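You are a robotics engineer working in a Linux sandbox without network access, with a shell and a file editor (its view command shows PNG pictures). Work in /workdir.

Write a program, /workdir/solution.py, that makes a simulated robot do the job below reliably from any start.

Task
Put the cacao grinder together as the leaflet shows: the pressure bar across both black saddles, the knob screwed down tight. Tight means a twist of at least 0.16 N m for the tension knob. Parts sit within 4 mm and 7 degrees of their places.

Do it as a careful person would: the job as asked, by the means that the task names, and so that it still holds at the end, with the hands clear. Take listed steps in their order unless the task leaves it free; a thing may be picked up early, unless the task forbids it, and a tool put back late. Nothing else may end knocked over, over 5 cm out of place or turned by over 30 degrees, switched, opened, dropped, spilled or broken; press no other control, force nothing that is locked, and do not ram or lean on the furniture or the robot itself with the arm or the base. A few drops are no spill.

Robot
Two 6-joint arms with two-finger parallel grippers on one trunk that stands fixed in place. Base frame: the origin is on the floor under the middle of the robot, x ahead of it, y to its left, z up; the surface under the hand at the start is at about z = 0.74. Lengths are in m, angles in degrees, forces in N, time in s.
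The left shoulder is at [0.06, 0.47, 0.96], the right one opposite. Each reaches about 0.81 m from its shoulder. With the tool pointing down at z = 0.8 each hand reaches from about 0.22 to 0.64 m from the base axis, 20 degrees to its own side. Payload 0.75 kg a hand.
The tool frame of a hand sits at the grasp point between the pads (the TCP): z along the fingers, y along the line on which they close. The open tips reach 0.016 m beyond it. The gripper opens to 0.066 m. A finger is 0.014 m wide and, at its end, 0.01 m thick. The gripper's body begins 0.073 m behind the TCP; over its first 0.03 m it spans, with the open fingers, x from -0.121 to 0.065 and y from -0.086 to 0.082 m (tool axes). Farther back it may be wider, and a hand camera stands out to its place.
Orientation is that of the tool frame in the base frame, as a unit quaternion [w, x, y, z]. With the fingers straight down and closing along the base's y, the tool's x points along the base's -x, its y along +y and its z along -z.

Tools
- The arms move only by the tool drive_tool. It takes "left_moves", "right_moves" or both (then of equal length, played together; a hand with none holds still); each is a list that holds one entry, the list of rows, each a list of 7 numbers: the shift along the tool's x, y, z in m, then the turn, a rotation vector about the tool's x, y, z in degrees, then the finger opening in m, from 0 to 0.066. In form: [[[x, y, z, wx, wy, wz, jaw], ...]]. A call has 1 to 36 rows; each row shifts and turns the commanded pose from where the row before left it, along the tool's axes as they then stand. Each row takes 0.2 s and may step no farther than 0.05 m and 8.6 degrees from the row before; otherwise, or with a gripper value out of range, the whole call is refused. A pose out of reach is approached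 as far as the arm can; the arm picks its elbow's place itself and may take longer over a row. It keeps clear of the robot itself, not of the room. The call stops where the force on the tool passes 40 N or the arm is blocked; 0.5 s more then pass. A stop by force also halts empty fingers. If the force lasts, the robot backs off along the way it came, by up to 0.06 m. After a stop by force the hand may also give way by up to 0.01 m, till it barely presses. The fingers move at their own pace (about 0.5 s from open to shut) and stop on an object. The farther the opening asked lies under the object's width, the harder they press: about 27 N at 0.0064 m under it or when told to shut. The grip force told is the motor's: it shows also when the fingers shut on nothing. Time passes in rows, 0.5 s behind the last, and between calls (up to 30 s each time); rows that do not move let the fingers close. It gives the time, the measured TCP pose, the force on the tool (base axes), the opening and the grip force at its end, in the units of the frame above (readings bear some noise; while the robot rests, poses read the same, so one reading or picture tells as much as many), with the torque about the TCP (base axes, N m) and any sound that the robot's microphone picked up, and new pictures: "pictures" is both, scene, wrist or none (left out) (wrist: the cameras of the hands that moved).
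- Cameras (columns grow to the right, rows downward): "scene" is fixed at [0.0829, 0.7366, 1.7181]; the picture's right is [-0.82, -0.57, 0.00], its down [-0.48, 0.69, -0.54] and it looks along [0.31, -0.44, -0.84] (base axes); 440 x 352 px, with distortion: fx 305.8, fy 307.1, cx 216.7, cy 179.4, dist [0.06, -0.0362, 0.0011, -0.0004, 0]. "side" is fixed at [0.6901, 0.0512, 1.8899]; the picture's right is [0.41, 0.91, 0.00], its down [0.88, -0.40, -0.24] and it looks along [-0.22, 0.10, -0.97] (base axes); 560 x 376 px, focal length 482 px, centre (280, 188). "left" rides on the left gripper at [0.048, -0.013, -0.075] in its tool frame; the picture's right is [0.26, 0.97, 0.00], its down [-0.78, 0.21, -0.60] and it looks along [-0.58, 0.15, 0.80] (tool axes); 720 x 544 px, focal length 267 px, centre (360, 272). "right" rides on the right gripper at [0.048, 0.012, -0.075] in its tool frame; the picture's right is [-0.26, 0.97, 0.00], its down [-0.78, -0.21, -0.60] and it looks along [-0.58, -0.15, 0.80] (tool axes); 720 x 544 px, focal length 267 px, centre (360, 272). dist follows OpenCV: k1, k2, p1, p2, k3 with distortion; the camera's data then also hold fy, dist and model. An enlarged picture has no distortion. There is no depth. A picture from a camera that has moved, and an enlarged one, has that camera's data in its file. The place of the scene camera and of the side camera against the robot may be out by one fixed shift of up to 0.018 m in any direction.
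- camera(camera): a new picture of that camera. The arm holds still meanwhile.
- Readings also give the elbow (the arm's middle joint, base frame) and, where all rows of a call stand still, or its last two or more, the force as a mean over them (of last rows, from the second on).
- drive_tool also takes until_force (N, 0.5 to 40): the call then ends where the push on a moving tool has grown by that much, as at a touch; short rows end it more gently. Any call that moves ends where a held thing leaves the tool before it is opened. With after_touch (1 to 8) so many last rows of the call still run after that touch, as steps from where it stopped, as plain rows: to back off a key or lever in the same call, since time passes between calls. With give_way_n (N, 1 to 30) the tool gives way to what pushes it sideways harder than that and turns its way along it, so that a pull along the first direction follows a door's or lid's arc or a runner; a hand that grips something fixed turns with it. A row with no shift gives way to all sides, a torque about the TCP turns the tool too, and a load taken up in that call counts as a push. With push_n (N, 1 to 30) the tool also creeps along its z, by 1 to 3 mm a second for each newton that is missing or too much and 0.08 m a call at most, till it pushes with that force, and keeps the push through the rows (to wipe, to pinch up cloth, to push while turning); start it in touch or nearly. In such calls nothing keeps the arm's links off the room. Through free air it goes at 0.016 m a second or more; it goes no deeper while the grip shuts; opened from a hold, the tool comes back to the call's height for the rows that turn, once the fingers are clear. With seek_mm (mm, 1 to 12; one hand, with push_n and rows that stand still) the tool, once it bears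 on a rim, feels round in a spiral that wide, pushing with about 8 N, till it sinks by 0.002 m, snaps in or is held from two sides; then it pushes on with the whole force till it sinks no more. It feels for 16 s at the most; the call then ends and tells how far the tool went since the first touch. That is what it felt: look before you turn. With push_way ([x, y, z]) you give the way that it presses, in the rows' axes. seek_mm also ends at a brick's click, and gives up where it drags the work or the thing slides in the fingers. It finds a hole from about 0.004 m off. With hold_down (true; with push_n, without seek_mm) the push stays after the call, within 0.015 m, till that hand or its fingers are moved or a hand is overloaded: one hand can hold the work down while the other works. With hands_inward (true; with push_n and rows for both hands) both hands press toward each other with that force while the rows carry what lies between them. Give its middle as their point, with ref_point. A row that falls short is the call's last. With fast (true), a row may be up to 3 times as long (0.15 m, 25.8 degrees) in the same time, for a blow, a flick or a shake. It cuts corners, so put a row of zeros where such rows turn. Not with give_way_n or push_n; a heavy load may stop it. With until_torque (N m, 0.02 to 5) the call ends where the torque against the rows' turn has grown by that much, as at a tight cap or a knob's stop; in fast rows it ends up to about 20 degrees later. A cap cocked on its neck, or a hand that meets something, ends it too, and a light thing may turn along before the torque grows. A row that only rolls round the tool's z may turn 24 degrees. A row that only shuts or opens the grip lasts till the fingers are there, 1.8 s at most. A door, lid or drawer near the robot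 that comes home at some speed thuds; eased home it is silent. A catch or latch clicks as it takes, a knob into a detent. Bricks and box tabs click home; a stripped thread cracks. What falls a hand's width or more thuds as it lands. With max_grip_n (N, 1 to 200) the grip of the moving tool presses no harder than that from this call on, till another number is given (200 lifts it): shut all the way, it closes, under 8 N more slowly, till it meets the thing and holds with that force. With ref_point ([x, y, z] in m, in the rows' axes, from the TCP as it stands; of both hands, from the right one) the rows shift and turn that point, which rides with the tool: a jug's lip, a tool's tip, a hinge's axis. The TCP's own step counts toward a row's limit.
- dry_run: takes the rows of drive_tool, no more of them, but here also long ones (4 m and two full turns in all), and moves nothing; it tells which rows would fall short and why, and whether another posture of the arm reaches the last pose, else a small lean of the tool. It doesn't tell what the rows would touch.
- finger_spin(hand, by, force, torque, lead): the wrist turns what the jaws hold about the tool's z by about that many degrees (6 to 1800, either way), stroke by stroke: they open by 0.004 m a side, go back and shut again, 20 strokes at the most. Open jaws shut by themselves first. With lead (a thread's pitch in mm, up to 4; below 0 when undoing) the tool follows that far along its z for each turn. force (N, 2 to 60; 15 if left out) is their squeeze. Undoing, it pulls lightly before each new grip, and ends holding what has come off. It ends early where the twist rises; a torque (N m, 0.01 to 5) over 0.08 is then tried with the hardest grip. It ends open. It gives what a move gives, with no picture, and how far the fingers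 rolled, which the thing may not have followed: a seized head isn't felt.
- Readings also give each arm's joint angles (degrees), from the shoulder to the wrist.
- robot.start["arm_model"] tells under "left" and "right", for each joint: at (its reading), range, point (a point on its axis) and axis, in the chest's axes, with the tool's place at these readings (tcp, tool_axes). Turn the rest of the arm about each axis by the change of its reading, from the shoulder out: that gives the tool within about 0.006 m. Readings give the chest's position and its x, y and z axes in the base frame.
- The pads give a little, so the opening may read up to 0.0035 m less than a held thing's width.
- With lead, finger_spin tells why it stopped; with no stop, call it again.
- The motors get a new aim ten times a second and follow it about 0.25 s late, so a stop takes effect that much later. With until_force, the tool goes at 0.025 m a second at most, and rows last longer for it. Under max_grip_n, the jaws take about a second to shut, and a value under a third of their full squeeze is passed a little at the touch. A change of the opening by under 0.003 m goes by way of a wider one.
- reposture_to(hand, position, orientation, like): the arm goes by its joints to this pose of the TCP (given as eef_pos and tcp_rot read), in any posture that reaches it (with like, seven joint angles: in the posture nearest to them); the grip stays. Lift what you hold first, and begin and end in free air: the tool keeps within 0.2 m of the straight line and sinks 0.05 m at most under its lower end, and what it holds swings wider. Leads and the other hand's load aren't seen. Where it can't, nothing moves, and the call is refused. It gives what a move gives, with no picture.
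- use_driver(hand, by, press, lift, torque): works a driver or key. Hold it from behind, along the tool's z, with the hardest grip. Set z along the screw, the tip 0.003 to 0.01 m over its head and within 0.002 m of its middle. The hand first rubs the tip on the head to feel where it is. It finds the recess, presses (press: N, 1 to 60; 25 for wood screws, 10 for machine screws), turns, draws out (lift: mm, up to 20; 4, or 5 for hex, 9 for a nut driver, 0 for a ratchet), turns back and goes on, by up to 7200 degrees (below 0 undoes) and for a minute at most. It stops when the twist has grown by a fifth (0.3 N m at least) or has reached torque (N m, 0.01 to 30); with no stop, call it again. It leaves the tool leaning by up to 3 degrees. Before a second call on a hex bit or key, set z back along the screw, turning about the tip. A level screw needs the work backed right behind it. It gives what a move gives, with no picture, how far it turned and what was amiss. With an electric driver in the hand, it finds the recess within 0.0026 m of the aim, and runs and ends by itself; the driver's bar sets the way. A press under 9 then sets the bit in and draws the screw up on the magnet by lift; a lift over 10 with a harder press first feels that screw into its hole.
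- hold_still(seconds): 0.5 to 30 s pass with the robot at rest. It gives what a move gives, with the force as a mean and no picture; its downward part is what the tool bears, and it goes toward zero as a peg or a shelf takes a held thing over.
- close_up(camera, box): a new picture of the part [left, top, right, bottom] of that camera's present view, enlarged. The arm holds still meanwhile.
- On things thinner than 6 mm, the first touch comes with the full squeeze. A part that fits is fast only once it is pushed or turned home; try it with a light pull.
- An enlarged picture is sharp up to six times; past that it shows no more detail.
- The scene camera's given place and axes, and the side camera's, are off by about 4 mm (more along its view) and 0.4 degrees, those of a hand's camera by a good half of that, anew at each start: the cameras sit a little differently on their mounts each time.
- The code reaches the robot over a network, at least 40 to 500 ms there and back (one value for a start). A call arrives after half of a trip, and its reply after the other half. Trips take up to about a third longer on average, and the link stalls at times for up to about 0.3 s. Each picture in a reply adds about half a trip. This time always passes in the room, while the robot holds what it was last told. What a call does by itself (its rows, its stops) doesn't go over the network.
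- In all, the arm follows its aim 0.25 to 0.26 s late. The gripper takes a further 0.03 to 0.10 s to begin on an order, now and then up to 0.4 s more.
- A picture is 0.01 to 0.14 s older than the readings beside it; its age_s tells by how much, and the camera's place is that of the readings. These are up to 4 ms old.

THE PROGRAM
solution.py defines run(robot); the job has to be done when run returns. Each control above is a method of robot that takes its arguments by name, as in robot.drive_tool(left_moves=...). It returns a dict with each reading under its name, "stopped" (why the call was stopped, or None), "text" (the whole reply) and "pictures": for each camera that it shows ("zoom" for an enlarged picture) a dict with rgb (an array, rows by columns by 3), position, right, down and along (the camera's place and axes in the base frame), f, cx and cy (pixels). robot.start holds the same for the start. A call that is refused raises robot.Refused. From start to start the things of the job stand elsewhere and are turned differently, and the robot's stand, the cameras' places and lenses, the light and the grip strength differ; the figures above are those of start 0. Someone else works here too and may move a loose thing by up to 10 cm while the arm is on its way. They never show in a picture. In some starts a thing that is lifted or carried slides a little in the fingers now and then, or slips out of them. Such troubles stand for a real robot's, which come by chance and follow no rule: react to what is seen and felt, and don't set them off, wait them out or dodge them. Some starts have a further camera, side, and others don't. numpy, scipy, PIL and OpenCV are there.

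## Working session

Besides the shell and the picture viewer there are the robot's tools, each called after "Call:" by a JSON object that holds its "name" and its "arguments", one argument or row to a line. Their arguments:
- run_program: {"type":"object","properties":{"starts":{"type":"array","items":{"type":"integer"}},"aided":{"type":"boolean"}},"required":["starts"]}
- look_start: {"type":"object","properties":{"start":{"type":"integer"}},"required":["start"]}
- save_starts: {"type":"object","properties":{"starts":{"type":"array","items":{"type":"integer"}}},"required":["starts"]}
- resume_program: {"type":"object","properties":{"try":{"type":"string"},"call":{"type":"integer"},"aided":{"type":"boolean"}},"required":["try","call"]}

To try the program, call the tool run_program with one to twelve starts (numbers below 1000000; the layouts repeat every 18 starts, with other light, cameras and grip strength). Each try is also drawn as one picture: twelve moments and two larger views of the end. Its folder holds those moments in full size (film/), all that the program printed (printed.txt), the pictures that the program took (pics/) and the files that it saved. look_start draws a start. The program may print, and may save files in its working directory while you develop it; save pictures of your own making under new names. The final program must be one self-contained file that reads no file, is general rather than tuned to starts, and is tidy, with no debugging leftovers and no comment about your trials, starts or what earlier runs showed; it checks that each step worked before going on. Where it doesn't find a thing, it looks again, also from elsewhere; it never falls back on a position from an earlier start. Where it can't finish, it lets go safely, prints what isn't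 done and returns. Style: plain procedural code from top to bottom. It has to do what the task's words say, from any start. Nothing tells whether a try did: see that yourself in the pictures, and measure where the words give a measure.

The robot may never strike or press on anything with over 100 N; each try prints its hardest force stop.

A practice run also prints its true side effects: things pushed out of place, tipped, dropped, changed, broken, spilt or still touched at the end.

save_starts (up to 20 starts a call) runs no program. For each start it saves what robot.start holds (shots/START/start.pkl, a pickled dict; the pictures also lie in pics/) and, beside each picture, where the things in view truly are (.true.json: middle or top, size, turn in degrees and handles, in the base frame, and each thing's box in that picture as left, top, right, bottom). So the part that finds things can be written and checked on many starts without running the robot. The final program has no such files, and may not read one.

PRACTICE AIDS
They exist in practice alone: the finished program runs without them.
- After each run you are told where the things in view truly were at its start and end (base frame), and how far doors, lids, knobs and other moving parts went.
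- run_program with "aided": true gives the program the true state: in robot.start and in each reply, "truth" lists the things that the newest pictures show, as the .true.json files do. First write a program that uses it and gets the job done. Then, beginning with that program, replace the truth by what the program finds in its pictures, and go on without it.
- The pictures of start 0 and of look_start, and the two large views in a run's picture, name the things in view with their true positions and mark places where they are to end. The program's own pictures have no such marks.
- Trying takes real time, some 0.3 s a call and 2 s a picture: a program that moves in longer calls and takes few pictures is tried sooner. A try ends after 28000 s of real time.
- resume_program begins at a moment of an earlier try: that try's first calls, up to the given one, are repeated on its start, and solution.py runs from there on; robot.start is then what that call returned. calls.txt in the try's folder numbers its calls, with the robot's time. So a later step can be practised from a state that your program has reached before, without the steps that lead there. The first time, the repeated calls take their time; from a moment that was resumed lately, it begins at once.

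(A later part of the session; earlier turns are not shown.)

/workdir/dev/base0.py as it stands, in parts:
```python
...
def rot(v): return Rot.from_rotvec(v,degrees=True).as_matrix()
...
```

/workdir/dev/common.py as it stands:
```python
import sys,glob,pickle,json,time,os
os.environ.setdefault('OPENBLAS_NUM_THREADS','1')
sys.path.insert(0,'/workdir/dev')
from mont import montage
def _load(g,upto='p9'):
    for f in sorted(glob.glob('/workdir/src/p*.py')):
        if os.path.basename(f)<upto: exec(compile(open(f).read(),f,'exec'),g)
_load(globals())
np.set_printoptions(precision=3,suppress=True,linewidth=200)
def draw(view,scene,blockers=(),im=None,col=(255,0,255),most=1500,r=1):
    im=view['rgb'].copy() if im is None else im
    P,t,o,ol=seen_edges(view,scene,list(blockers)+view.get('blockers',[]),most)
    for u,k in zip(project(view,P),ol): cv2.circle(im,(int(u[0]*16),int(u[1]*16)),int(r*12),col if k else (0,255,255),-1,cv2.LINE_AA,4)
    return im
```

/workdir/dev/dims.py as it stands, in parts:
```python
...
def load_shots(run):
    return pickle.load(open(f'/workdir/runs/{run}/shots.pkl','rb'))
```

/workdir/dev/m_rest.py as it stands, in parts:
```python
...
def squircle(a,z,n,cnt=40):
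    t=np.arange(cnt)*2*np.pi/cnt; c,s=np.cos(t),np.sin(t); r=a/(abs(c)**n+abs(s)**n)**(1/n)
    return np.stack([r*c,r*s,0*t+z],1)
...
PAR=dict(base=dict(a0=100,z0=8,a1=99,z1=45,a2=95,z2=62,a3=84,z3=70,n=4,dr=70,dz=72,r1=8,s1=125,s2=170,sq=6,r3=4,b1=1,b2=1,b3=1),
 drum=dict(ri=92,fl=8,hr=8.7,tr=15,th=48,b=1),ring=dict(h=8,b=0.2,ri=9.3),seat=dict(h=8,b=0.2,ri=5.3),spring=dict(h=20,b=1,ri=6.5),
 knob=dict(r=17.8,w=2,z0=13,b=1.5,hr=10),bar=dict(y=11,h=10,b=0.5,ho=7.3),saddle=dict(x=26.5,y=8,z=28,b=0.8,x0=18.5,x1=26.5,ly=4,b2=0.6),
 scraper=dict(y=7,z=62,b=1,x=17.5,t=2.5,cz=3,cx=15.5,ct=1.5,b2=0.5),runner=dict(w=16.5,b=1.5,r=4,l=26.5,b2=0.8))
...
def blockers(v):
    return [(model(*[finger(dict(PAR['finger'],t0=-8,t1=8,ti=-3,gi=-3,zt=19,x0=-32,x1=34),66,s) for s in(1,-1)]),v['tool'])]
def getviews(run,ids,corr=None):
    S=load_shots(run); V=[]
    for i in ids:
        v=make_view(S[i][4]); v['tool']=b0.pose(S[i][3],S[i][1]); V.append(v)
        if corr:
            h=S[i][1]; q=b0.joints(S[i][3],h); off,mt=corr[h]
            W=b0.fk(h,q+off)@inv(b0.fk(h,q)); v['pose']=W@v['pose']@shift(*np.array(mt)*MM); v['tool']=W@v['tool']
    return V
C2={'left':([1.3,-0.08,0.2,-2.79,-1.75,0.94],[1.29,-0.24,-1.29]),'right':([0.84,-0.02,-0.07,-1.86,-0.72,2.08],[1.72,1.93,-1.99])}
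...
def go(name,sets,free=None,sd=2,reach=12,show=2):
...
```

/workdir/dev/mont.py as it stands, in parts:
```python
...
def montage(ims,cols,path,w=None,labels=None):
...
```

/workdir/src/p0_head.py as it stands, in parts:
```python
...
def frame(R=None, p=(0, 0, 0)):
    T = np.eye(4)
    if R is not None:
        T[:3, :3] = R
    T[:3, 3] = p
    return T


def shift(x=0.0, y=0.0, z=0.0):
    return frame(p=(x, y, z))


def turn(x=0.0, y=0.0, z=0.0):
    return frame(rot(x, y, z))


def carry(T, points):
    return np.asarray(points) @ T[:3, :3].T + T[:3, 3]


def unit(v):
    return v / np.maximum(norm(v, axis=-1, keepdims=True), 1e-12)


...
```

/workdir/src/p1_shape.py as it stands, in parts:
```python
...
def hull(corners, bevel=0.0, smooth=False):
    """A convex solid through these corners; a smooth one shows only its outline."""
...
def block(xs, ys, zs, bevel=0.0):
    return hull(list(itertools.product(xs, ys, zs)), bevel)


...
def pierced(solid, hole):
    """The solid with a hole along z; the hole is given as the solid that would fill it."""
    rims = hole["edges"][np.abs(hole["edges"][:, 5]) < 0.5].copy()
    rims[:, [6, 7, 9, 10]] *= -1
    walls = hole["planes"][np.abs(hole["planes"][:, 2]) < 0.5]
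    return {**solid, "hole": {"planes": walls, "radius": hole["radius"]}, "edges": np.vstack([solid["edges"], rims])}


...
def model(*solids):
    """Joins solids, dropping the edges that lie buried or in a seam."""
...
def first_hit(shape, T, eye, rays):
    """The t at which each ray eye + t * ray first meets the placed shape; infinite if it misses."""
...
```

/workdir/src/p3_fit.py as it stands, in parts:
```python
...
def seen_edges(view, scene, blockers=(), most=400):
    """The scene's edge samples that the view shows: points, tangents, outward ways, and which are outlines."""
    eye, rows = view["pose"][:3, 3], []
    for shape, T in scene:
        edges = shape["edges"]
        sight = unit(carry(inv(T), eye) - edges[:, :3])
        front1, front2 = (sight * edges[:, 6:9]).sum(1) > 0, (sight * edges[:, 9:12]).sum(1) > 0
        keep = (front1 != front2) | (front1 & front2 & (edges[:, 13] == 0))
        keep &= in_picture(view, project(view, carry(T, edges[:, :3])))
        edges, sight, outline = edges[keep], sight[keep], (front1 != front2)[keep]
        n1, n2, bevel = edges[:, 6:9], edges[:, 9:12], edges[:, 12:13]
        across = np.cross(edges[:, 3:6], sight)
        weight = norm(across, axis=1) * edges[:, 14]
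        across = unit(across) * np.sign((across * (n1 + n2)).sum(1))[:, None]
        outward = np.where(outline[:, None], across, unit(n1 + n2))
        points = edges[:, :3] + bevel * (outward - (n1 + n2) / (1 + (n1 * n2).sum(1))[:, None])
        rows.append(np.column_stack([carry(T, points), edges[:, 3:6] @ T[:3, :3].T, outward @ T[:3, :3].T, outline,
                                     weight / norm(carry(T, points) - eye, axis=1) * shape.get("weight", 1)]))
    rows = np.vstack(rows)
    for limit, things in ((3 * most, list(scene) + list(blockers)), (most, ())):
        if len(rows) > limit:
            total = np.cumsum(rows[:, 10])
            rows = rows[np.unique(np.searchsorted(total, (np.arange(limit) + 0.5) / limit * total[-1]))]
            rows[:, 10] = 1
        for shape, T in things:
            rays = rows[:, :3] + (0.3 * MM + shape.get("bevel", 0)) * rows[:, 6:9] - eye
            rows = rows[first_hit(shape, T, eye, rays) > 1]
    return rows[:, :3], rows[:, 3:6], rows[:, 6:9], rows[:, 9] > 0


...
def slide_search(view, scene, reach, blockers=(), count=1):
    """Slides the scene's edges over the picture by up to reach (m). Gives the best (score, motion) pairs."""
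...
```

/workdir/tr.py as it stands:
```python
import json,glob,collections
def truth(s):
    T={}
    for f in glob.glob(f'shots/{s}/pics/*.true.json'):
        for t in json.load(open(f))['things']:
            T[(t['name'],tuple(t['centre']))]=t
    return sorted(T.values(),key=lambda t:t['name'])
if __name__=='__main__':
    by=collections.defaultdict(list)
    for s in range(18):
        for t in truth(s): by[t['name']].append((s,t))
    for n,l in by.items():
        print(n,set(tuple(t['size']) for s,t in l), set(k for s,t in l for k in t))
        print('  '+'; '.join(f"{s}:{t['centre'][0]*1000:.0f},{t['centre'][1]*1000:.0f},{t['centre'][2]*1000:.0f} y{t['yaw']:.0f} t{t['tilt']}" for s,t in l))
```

View /workdir/start0/pics/000_side.png

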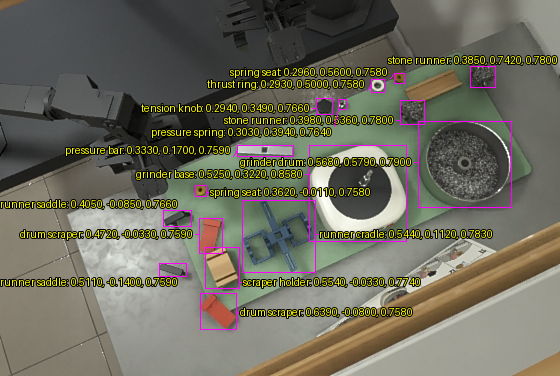

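```bash
cd /workdir; cat > dev/t7.py <<'E'
from dims import *
S=load_shots('005_start2')
ids=[25,29,61,65,69,73,77,81,85,89,129,133,137,141,145,151]
montage([S[i][4]['rgb'] for i in ids],4,'/workdir/pics/a.png',w=400,labels=ids)
import tr
E
cd dev; PYTHONPATH=/workdir python t7.py; cd ..; python - <<'E'
import tr
for s in (2,0,8):
    print(s)
    for t in tr.truth(s): print('  ',t['name'],t['centre'],t['size'],t['yaw'],t['tilt'],t['foot_top_z'],{k:v for k,v in t.items() if k not in('name','centre','size','yaw','tilt','foot_top_z','box')})
E
```

```text
2
   drum scraper [0.44, -0.189, 0.759] [0.042, 0.014, 0.078] -129.0 85 [0.749, 0.769] {}
   drum scraper [0.466, -0.107, 0.759] [0.042, 0.014, 0.078] -36.0 85 [0.749, 0.769] {}
   grinder base [0.515, 0.215, 0.858] [0.2, 0.201, 0.208] -90.0 0 [0.754, 0.962] {}
   grinder drum [0.577, 0.451, 0.79] [0.19, 0.19, 0.072] 99.0 0 [0.754, 0.826] {}
   pressure bar [0.36, -0.074, 0.759] [0.136, 0.022, 0.01] -115.0 0 [0.754, 0.764] {}
   pressure spring [0.442, 0.482, 0.764] [0.019, 0.018, 0.02] 35.0 0 [0.754, 0.774] {}
   runner cradle [0.551, 0.0, 0.783] [0.155, 0.172, 0.059] -90.0 0 [0.754, 0.813] {}
   runner saddle [0.301, 0.027, 0.766] [0.053, 0.016, 0.038] 177.0 18 [0.74, 0.793] {}
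   runner saddle [0.632, -0.209, 0.766] [0.053, 0.016, 0.038] 146.0 18 [0.74, 0.793] {}
   scraper holder [0.561, -0.145, 0.774] [0.05, 0.077, 0.04] -90.0 0 [0.754, 0.794] {}
   spring seat [0.399, 0.378, 0.758] [0.026, 0.026, 0.008] 81.0 0 [0.754, 0.762] {}
   spring seat [0.384, 0.245, 0.758] [0.026, 0.026, 0.008] 42.0 0 [0.754, 0.762] {}
   stone runner [0.367, 0.607, 0.78] [0.053, 0.052, 0.052] -154.0 0 [0.754, 0.806] {}
   stone runner [0.318, 0.418, 0.78] [0.053, 0.052, 0.052] -22.0 0 [0.754, 0.806] {}
   tension knob [0.395, 0.033, 0.766] [0.038, 0.036, 0.025] -110.0 0 [0.754, 0.779] {}
   thrust ring [0.413, 0.427, 0.758] [0.032, 0.032, 0.008] 177.0 0 [0.754, 0.762] {}
0
   drum scraper [0.639, -0.08, 0.758] [0.042, 0.014, 0.078] -67.0 81 [0.743, 0.772] {}
   drum scraper [0.472, -0.033, 0.759] [0.042, 0.014, 0.078] -125.0 85 [0.749, 0.769] {}
   grinder base [0.525, 0.322, 0.858] [0.2, 0.201, 0.208] 86.0 0 [0.754, 0.962] {}
   grinder drum [0.568, 0.579, 0.79] [0.19, 0.19, 0.072] -157.0 0 [0.754, 0.826] {}
   pressure bar [0.333, 0.17, 0.759] [0.136, 0.022, 0.01] -117.0 0 [0.754, 0.764] {}
   pressure spring [0.303, 0.394, 0.764] [0.019, 0.018, 0.02] -92.0 0 [0.754, 0.774] {}
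   runner cradle [0.544, 0.112, 0.783] [0.155, 0.172, 0.059] -90.0 0 [0.754, 0.813] {}
   runner saddle [0.405, -0.085, 0.766] [0.053, 0.016, 0.038] 89.0 18 [0.74, 0.793] {}
   runner saddle [0.511, -0.14, 0.759] [0.053, 0.016, 0.038] 49.0 0 [0.74, 0.778] {}
   scraper holder [0.554, -0.033, 0.774] [0.05, 0.077, 0.04] -90.0 0 [0.754, 0.794] {}
   spring seat [0.296, 0.56, 0.758] [0.026, 0.026, 0.008] 144.0 0 [0.754, 0.762] {}
   spring seat [0.362, -0.011, 0.758] [0.026, 0.026, 0.008] 106.0 0 [0.754, 0.762] {}
   stone runner [0.398, 0.536, 0.78] [0.053, 0.052, 0.052] 98.0 0 [0.754, 0.806] {}
   stone runner [0.385, 0.742, 0.78] [0.053, 0.052, 0.052] -11.0 0 [0.754, 0.806] {}
   tension knob [0.294, 0.349, 0.766] [0.038, 0.036, 0.025] -111.0 0 [0.754, 0.779] {}
   thrust ring [0.293, 0.5, 0.758] [0.032, 0.032, 0.008] -142.0 0 [0.754, 0.762] {}
8
   drum scraper [0.384, -0.028, 0.759] [0.042, 0.014, 0.078] 102.0 85 [0.749, 0.769] {}
   drum scraper [0.62, -0.062, 0.759] [0.042, 0.014, 0.078] -163.0 85 [0.749, 0.769] {}
   grinder base [0.515, 0.321, 0.858] [0.2, 0.201, 0.208] -92.0 0 [0.754, 0.962] {}
   grinder drum [0.57, 0.638, 0.79] [0.19, 0.19, 0.072] -96.0 0 [0.754, 0.826] {}
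   pressure bar [0.352, 0.082, 0.759] [0.136, 0.022, 0.01] 112.0 0 [0.754, 0.764] {}
   pressure spring [0.372, 0.296, 0.764] [0.019, 0.018, 0.02] -19.0 0 [0.754, 0.774] {}
   runner cradle [0.543, 0.105, 0.783] [0.155, 0.172, 0.059] -92.0 0 [0.754, 0.813] {}
   runner saddle [0.286, 0.002, 0.773] [0.053, 0.016, 0.038] 96.0 0 [0.754, 0.792] {}
   runner saddle [0.467, -0.168, 0.759] [0.053, 0.016, 0.038] 167.0 180 [0.74, 0.778] {}
   scraper holder [0.549, -0.04, 0.774] [0.05, 0.077, 0.04] -92.0 0 [0.754, 0.794] {}
   spring seat [0.309, 0.379, 0.758] [0.026, 0.026, 0.008] 39.0 0 [0.754, 0.762] {}
   spring seat [0.311, 0.496, 0.758] [0.026, 0.026, 0.008] 58.0 0 [0.754, 0.762] {}
   stone runner [0.323, 0.633, 0.78] [0.053, 0.052, 0.052] -76.0 2 [0.753, 0.807] {}
   stone runner [0.415, 0.737, 0.78] [0.053, 0.052, 0.052] -97.0 8 [0.751, 0.809] {}
   tension knob [0.327, 0.203, 0.766] [0.038, 0.036, 0.025] -126.0 0 [0.754, 0.779] {}
   thrust ring [0.583, 0.493, 0.758] [0.032, 0.032, 0.008] 163.0 0 [0.754, 0.762] {}Traceback (most recent call last):
  File "/workdir/dev/t7.py", line 1, in <module>
    from dims import *
  File "/workdir/dev/dims.py", line 1, in <module>
    from common import *
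  File "/workdir/dev/common.py", line 4, in <module>
    from mont import montage
  File "/workdir/dev/mont.py", line 1, in <module>
    import cv2,numpy as np
ModuleNotFoundError: No module named 'cv2'
```

View /workdir/pics/a.png

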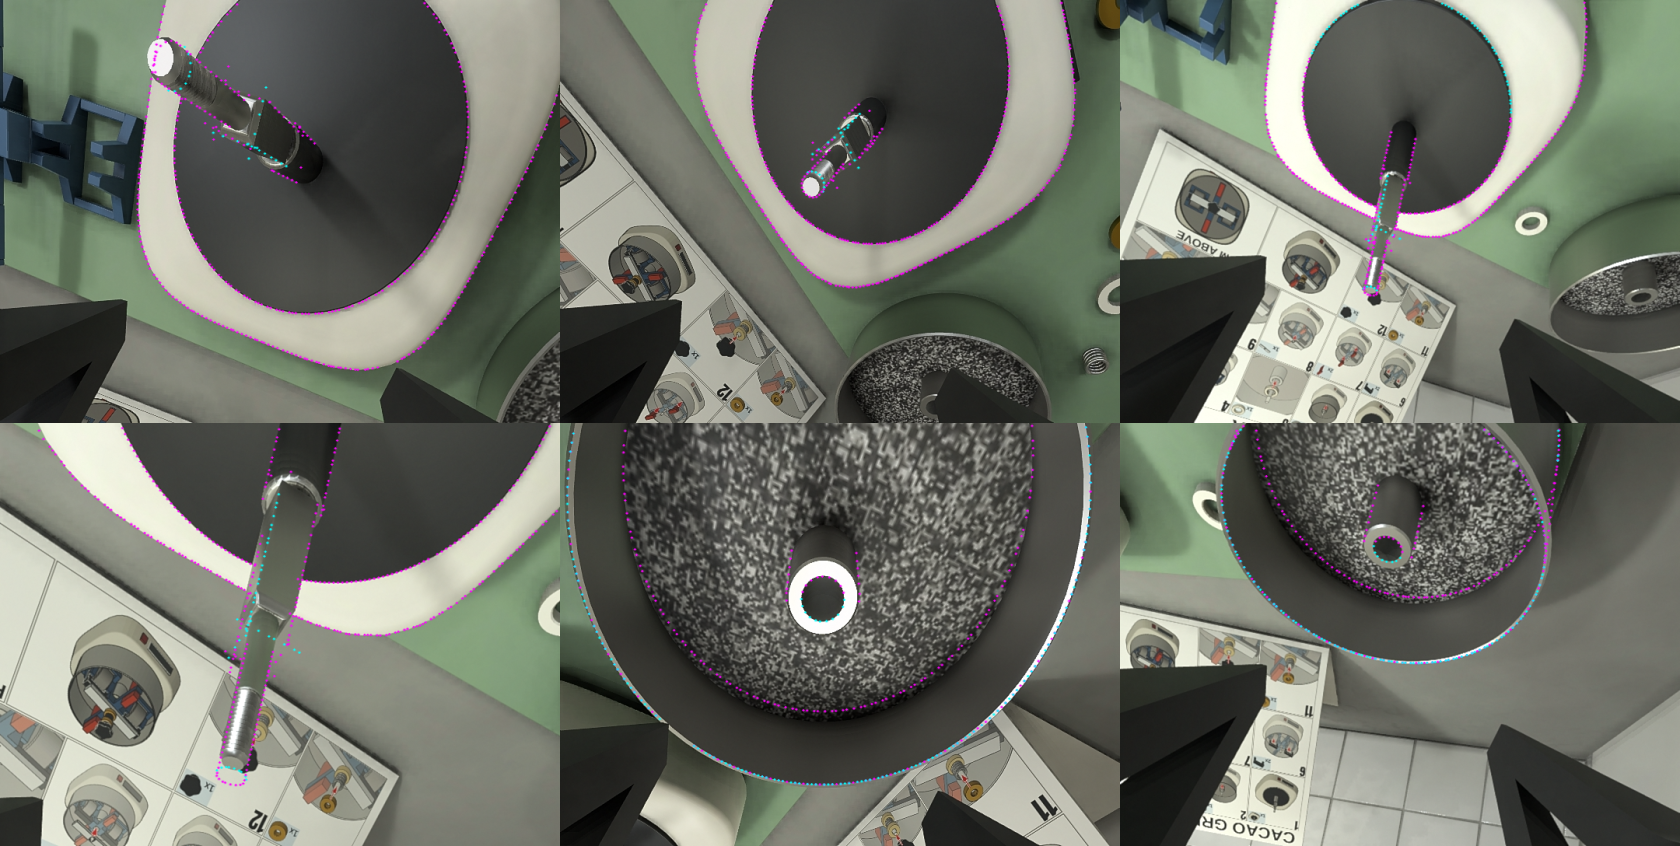

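```bash
cd /workdir/dev; echo $PYTHONPATH; sed -i '/import tr/d' t7.py; python t7.py
```

```text
(no output)
```

View /workdir/pics/a.png

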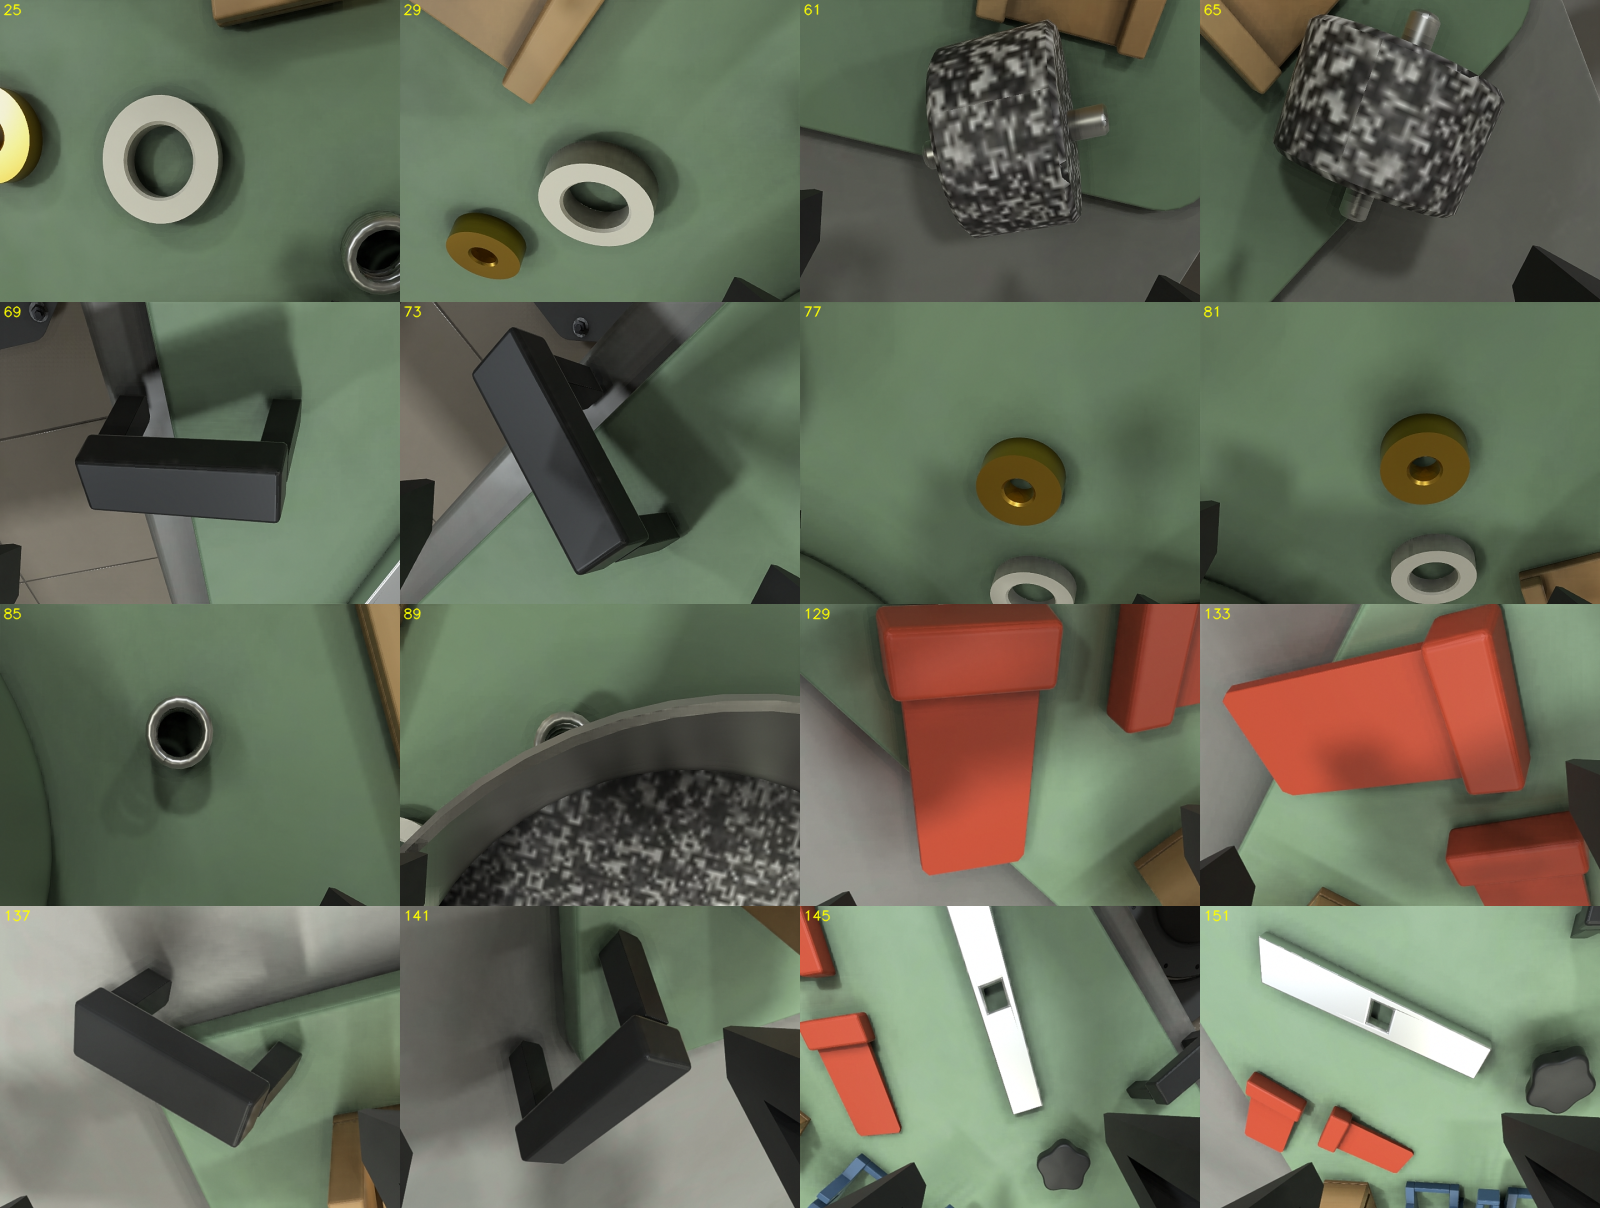

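```bash
cd /workdir; python - <<'E'
s=open('src/p3_fit.py').read()
s=s.replace("""                                     weight / norm(carry(T, points) - eye, axis=1) * shape.get("weight", 1)]))""","""                                     weight / norm(carry(T, points) - eye, axis=1) * shape.get("weight", 1),
                                     carry(T, edges[:, :3] + 0.3 * MM * unit(n1 + n2))]))""")
s=s.replace("""            rays = rows[:, :3] + (0.3 * MM + shape.get("bevel", 0)) * rows[:, 6:9] - eye
            rows = rows[first_hit(shape, T, eye, rays) > 1]""","""            rows = rows[first_hit(shape, T, eye, rows[:, 11:] - eye) > 1]""")
open('src/p3_fit.py','w').write(s)
E
cat > dev/t8.py <<'E'
from m_rest import *
def at(x,y,z,yaw=0): return frame(rot(z=yaw),[x,y,z])
ims=[]
PAR['ring'].update(ri=10); PAR['seat'].update(ri=5.3)
im,V,P,p=go('ring',[('005_start2',range(25,32,2),C2,at(.413,.427,.754),(0,))],['ri','b'],reach=8); ims+=im[:2]
im,V,P,p=go('seat',[('005_start2',range(77,84,2),C2,at(.399,.378,.754),(0,))],['ri','b'],reach=8); ims+=im[:2]
im,V,P,p=go('spring',[('005_start2',[85,87],C2,at(.442,.482,.754),(0,))],['ri'],reach=8); ims+=im[:2]
im,V,P,p=go('bar',[('005_start2',range(145,156,2),C2,at(.36,-.074,.754,-115),(0,))],['ho','y','h'],reach=8); ims+=im[:2]
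im,V,P,p=go('runner',[('005_start2',range(61,68,2),C2,at(.367,.607,.78,-154)@turn(y=90),(0,))],['w','r','l','b'],reach=12); ims+=im[:4]
montage(ims,4,'/workdir/pics/a.png',w=450)
E
cd dev; python t8.py
```

```text
ring
share [0.77 0.75 0.83 0.78]
ri=9.92(0.05) b=-0.10(0.19)
   {'h': 8.0, 'b': -0.11, 'ri': 9.92}
seat
share [0.86 0.92 0.88 0.85]
ri=5.22(0.06) b=0.02(0.18)
   {'h': 8.0, 'b': 0.02, 'ri': 5.22}
spring
share [0.72 0.63]
ri=6.77(0.06)
   {'h': 20.0, 'b': 1.0, 'ri': 6.81}
bar
share [0.83 0.74 0.79 0.78 0.77 0.74]
ho=7.13(0.08) y=10.83(0.07) h=10.74(0.23)
   {'y': 10.77, 'h': 10.89, 'b': 0.5, 'ho': 7.15}
runner
share [0.6  0.48 0.7  0.63]
w=16.37(0.06) r=4.00(0.07) l=26.60(0.07) b=1.92(0.22)
   {'w': 16.34, 'b': 2.11, 'r': 3.98, 'l': 26.53, 'b2': 0.8}
```

View /workdir/pics/a.png

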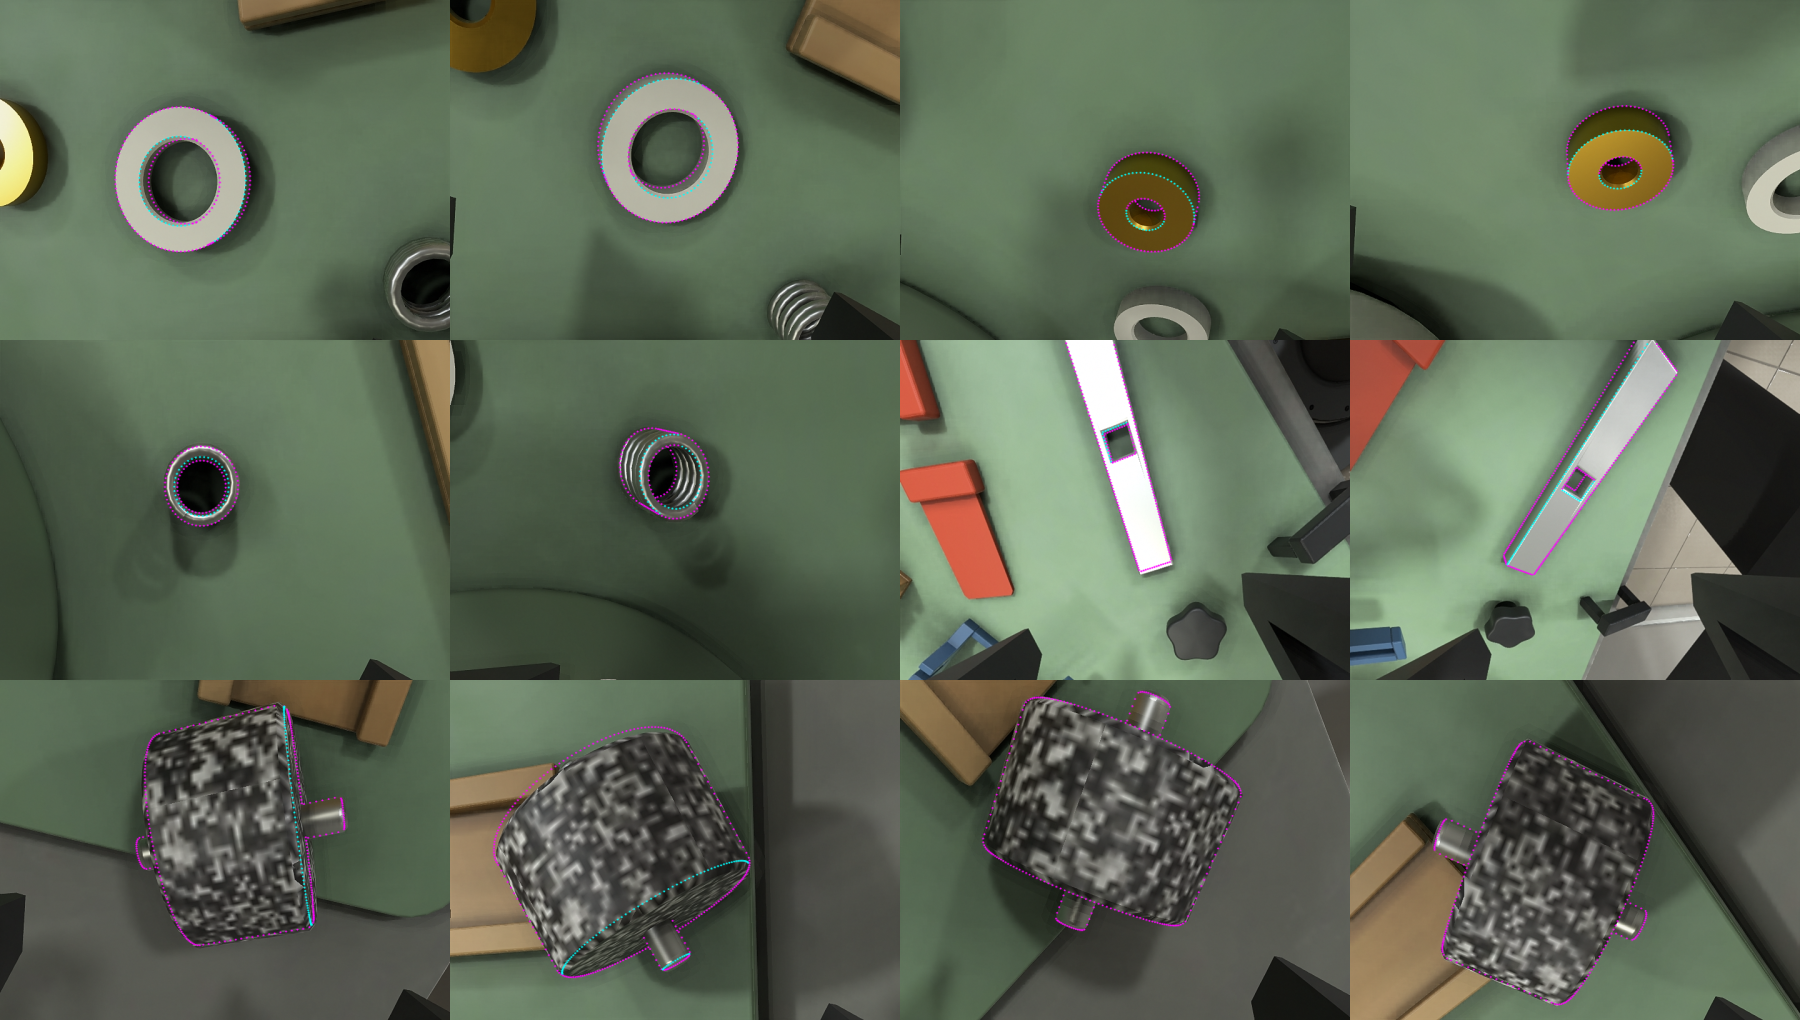

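```bash
cd /workdir; cat > dev/t9.py <<'E'
from m_rest import *
def at(x,y,z,yaw=0): return frame(rot(z=yaw),[x,y,z])
def best(name,run,ids,corr,cands,reach=0.006):
    M=globals()[name](PAR[name]); V=getviews(run,ids,corr); sc=[]
    for T in cands:
        sc.append(sum(max([s for s,_ in slide_search(v,[(M,T)],reach,blockers(v))] or [0]) for v in V))
    print(np.round(sc,2)); return cands[int(np.argmax(sc))]
ims=[]
c1=best('saddle','005_start2',range(69,76,2),C2,[at(.301,.027,.766,177)@turn(y=a)@shift(z=-.019) for a in(18,-18)])
c2=best('saddle','005_start2',range(137,144,2),C2,[at(.632,-.209,.766,146)@turn(y=a)@shift(z=-.019) for a in(18,-18)])
im,V,P,p=go('saddle',[('005_start2',range(69,76,2),C2,c1,(0,)),('005_start2',range(137,144,2),C2,c2,(0,))],['y','z','b','x0','x1','ly'],reach=14); ims+=[im[k] for k in(0,2,4,6)]
c=best('scraper','005_start2',range(129,136,2),C2,[at(x,y,.759,w)@turn(x=a)@shift(z=-.039) for x,y,w in((.44,-.189,-129),(.466,-.107,-36)) for a in(85,-85)])
im,V,P,p=go('scraper',[('005_start2',range(129,136,2),C2,c,(0,))],['y','z','b','x','t','cz','cx'],reach=14); ims+=im
im,V,P,p=go('knob',[('007_start8',range(59,66,2),None,at(.327,.203,.754,-126),range(0,72,8))],reach=14); ims+=im
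montage(ims,4,'/workdir/pics/a.png',w=450)
E
cd dev; python t9.py
```

```text
[2.6  1.09]
[1.01 2.52]
saddle
share [0.85 0.76 0.83 0.83 0.76 0.65 0.75 0.71]
y=7.73(0.04) z=26.64(0.12) b=0.38(0.22) x0=18.70(0.07) x1=26.91(0.08) ly=4.03(0.04)
   {'x': 26.5, 'y': 7.75, 'z': 26.58, 'b': 0.49, 'x0': 18.7, 'x1': 26.91, 'ly': 4.03, 'b2': 0.6}
[2.74 1.65 2.49 1.49]
scraper
share [0.62 0.77 0.68 0.72]
y=6.51(0.10) z=62.21(0.14) b=0.88(0.30) x=18.20(0.07) t=1.96(0.08) cz=0.25(0.28) cx=15.51(2.00)
   {'y': 6.52, 'z': 62.24, 'b': 0.83, 'x': 18.24, 't': 1.95, 'cz': 0.05, 'cx': 15.51, 'ct': 1.5, 'b2': 0.5}
knob
share [0.84 0.62 0.78 0.64]
r=17.75(0.19) w=1.76(0.03) z0=12.58(0.23) b=1.65(0.19) hr=9.85(0.33)
   {'r': 17.77, 'w': 1.75, 'z0': 12.48, 'b': 1.79, 'hr': 9.88}
```

View /workdir/pics/a.png

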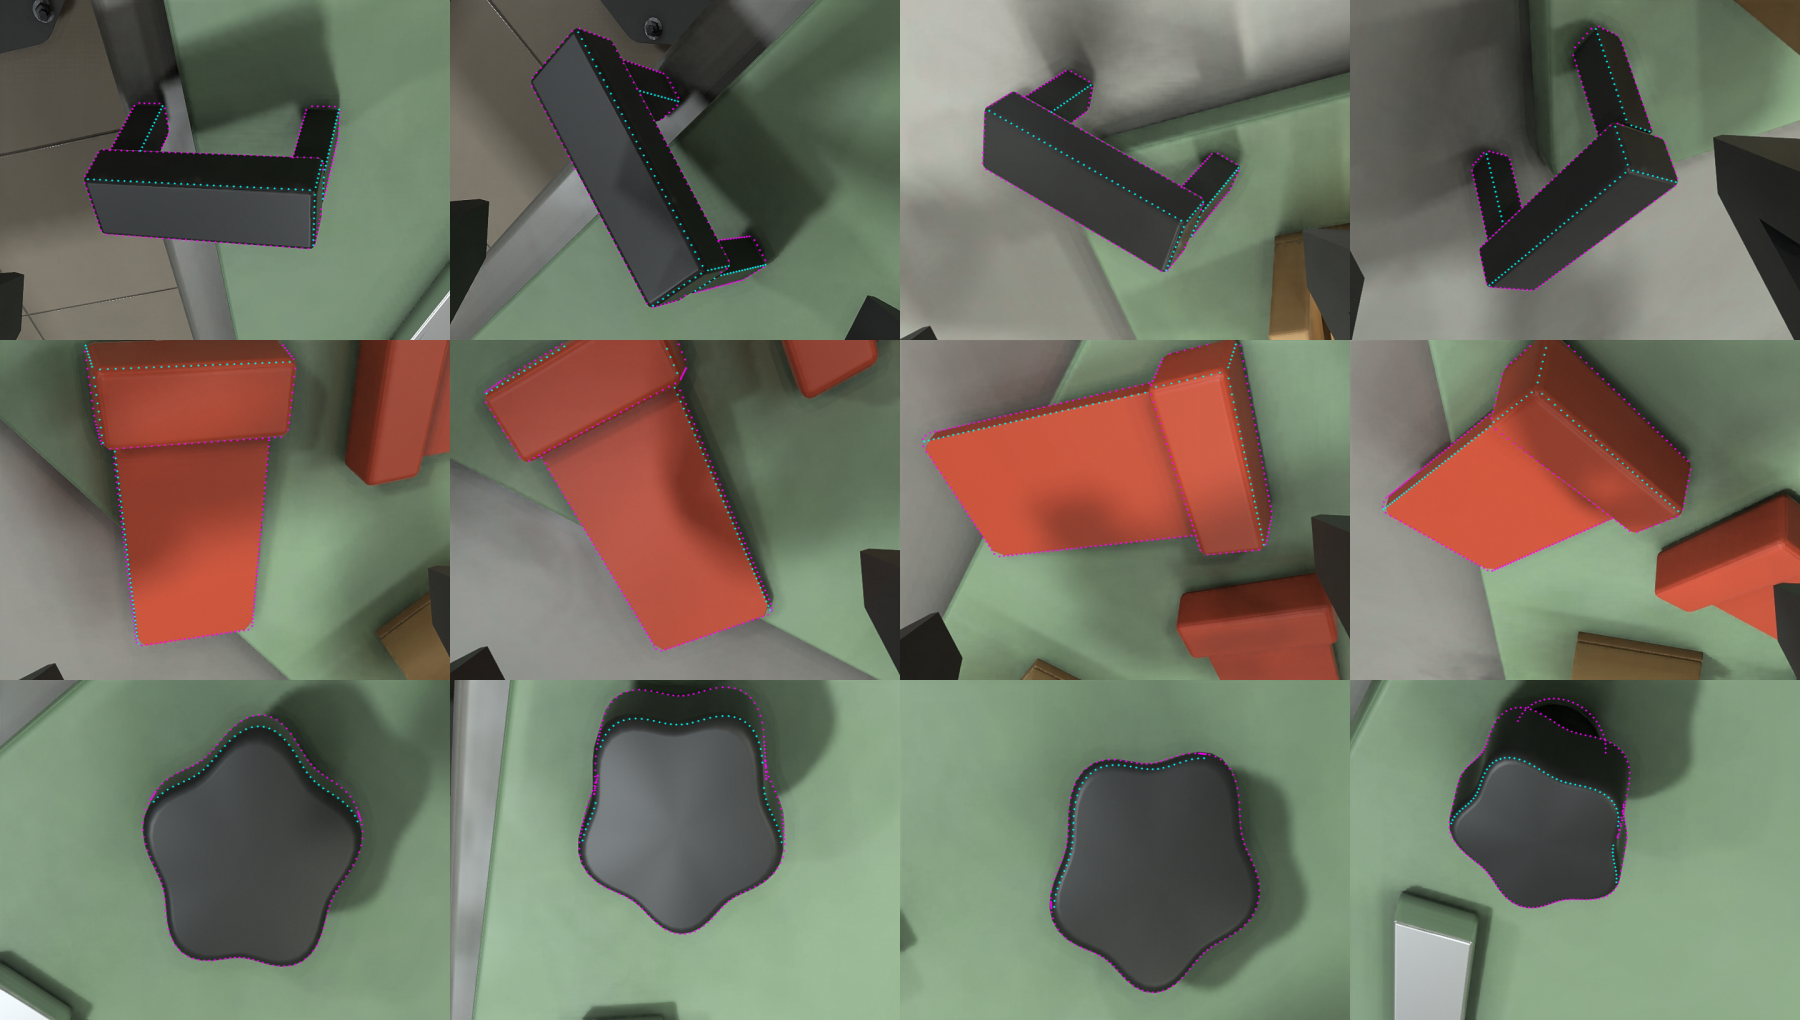

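```bash
cd /workdir; cat > dev/t10.py <<'E'
from m_rest import *
S=load_shots('007_start8')
ids=[31,37,43,45,47,49,51,55]
montage([S[i][4]['rgb'] for i in ids],4,'/workdir/pics/a.png',w=480,labels=ids)
E
cd dev; python t10.py
```

```text
(no output)
```

View /workdir/pics/a.png

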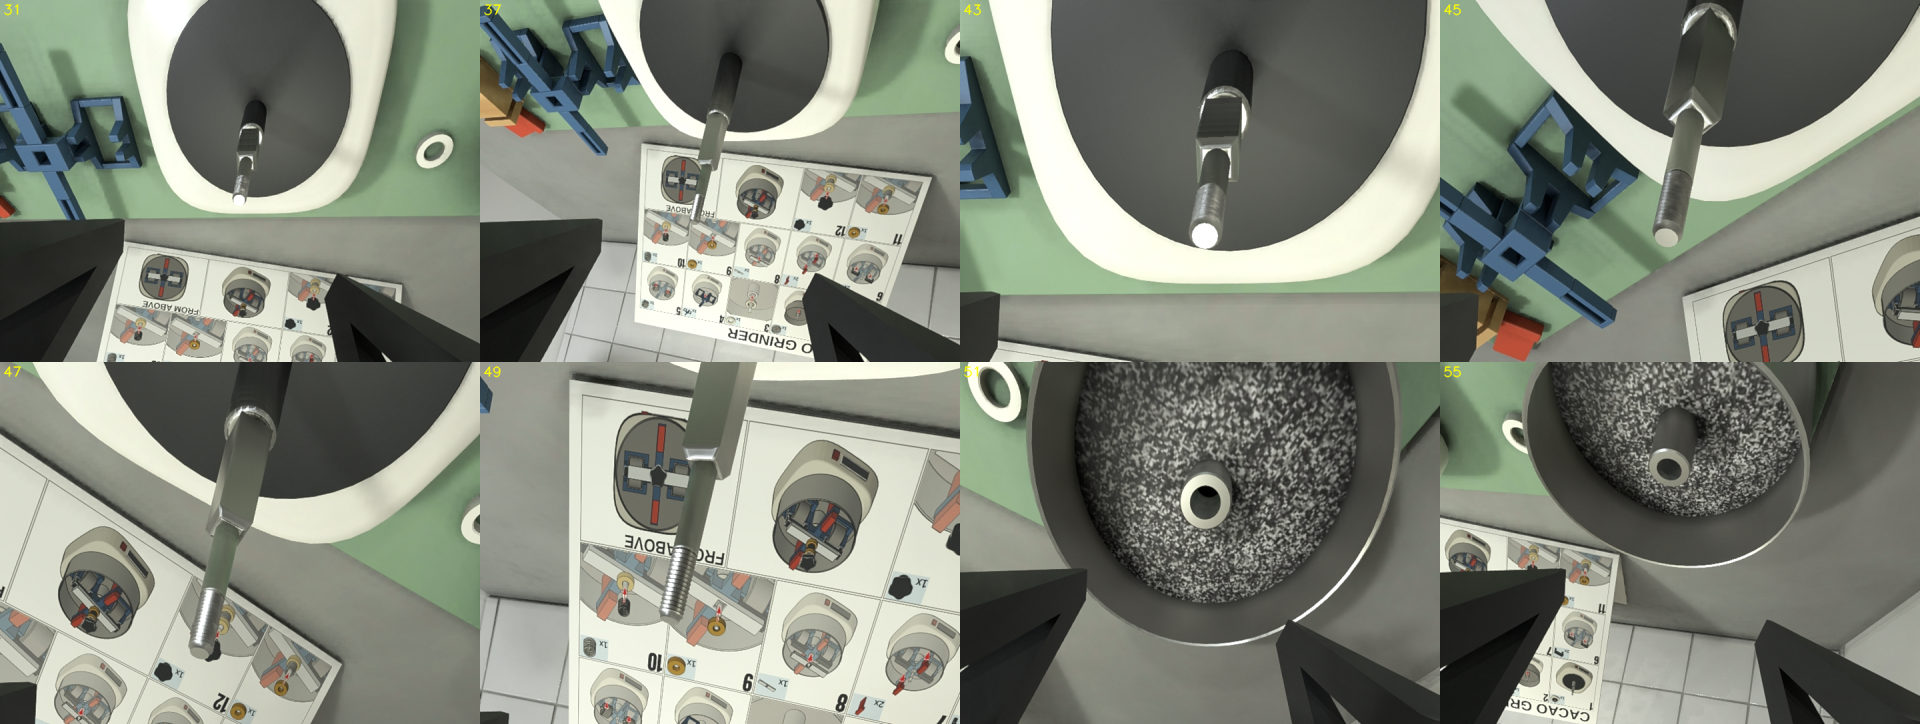

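```bash
cd /workdir; cat > dev/t11.py <<'E'
import m_rest
from m_rest import *
def at(x,y,z,yaw=0): return frame(rot(z=yaw),[x,y,z])
def base(p):
    body=hull(np.vstack([squircle(p['a0'],4,p['n']),squircle(p['a1'],p['z1'],p['n']),squircle(p['a2'],p['z2'],p['n']),squircle(p['a3'],p['z3'],p['n'])]),smooth=True)
    q=p['sq']; t=p['st']
    return model(body,rod(p['dr'],p['z3'],p['dz']),rod(p['r1'],p['dz'],p['s1']),block((-q,q),(-q,q),(p['s1'],p['s2'])),block((-t,t),(-t,t),(p['s2'],p['s3'])),rod(p['r3'],p['s3'],p['s4']),rod(p['r4'],p['s4'],208))
def drum(p): return model(pierced(rod(95,0,72),rod(p['ri'],0,72)),pierced(rod(p['ri'],0,p['fl']),rod(p['hr'],0,p['fl'])),pierced(rod(p['tr'],p['fl'],p['t0']),rod(p['hr'],p['fl'],p['t0'])),pierced(rod(p['t1'],p['t0'],p['th']),rod(p['hr'],p['t0'],p['th'])))
m_rest.base=base; m_rest.drum=drum
PAR['base']=dict(a0=100,a1=97.2,z1=45,a2=95.8,z2=58,a3=84,z3=69,n=3.68,dr=71.7,dz=70.5,r1=8.5,s1=123,sq=6,st=4.5,s2=167,s3=168.5,r3=4,s4=207,r4=3)
PAR['drum']=dict(ri=92.3,fl=6,hr=9.4,tr=16,t0=48,t1=14.5,th=50)
ims=[]
im,V,P,p=go('base',[('005_start2',range(1,12,2),C2,at(.515,.215,.754,-90),(0,)),('007_start8',range(31,50,2),None,at(.515,.321,.754,-92),(-3,0,3))],[k for k in PAR['base'] if k not in('a0','z1')],reach=8); ims+=[im[k] for k in(0,3,6,9,12,13,14,15)]
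print([np.round(T[:3,3]*1000,1) for T in P[:6]])
pickle.dump((V,P,p),open('/tmp/base.pkl','wb'))
im,V,P,p=go('drum',[('005_start2',range(13,24,2),C2,at(.577,.451,.754),(0,)),('007_start8',range(51,58,2),None,at(.57,.638,.754),(0,))],reach=6); ims+=[im[k] for k in(0,3,6,8)]
print([np.round(T[:3,3]*1000,1) for T in P[:6]])
montage(ims,4,'/workdir/pics/a.png',w=480)
E
cd dev; python t11.py
```

```text
base
share [0.85 0.83 0.82 0.81 0.86 0.82 0.83 0.83 0.81 0.77 0.82 0.85 0.78 0.79 0.77 0.3 ]
a1=98.05(0.26) a2=96.47(0.26) z2=59.53(0.56) a3=84.99(1.49) z3=70.12(1.27) n=3.69(0.03) dr=71.59(0.19) dz=72.11(0.43) r1=8.73(0.05) s1=123.09(0.29) sq=5.88(0.03) st=4.50(2.00) s2=166.00(0.22) s3=168.50(2.00) r3=3.82(0.03) s4=206.31(0.12) r4=2.94(0.04)
   {'a0': 100.0, 'a1': 98.05, 'z1': 45.0, 'a2': 96.42, 'z2': 59.86, 'a3': 85.08, 'z3': 70.42, 'n': 3.69, 'dr': 71.59, 'dz': 72.33, 'r1': 8.73, 's1': 123.09, 'sq': 5.88, 'st': 4.25, 's2': 165.84, 's3': 166.94, 'r3': 3.83, 's4': 206.22, 'r4': 2.95}
[array([519.9, 211.1, 757.1]), array([518.7, 213.8, 756.2]), array([517.8, 214.2, 755.2]), array([518.3, 213.5, 756. ]), array([517. , 214.3, 756. ]), array([518.4, 212.9, 756.5])]
drum
share [0.87 0.71 0.79 0.8  0.84 0.82 0.75 0.66 0.69 0.74]
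ri=93.00(0.05) fl=6.00(2.00) hr=9.33(0.05) tr=15.76(0.04) t0=49.05(0.14) t1=15.10(0.05) th=50.39(0.12)
   {'ri': 93.07, 'fl': 6.0, 'hr': 9.33, 'tr': 15.74, 't0': 49.1, 't1': 15.13, 'th': 50.45}
[array([580.4, 447.3, 753.4]), array([580.7, 448.2, 753. ]), array([580.9, 446.6, 753.6]), array([580.2, 447.3, 753.5]), array([582.4, 446.7, 754.1]), array([580.9, 447.3, 753.5])]
```

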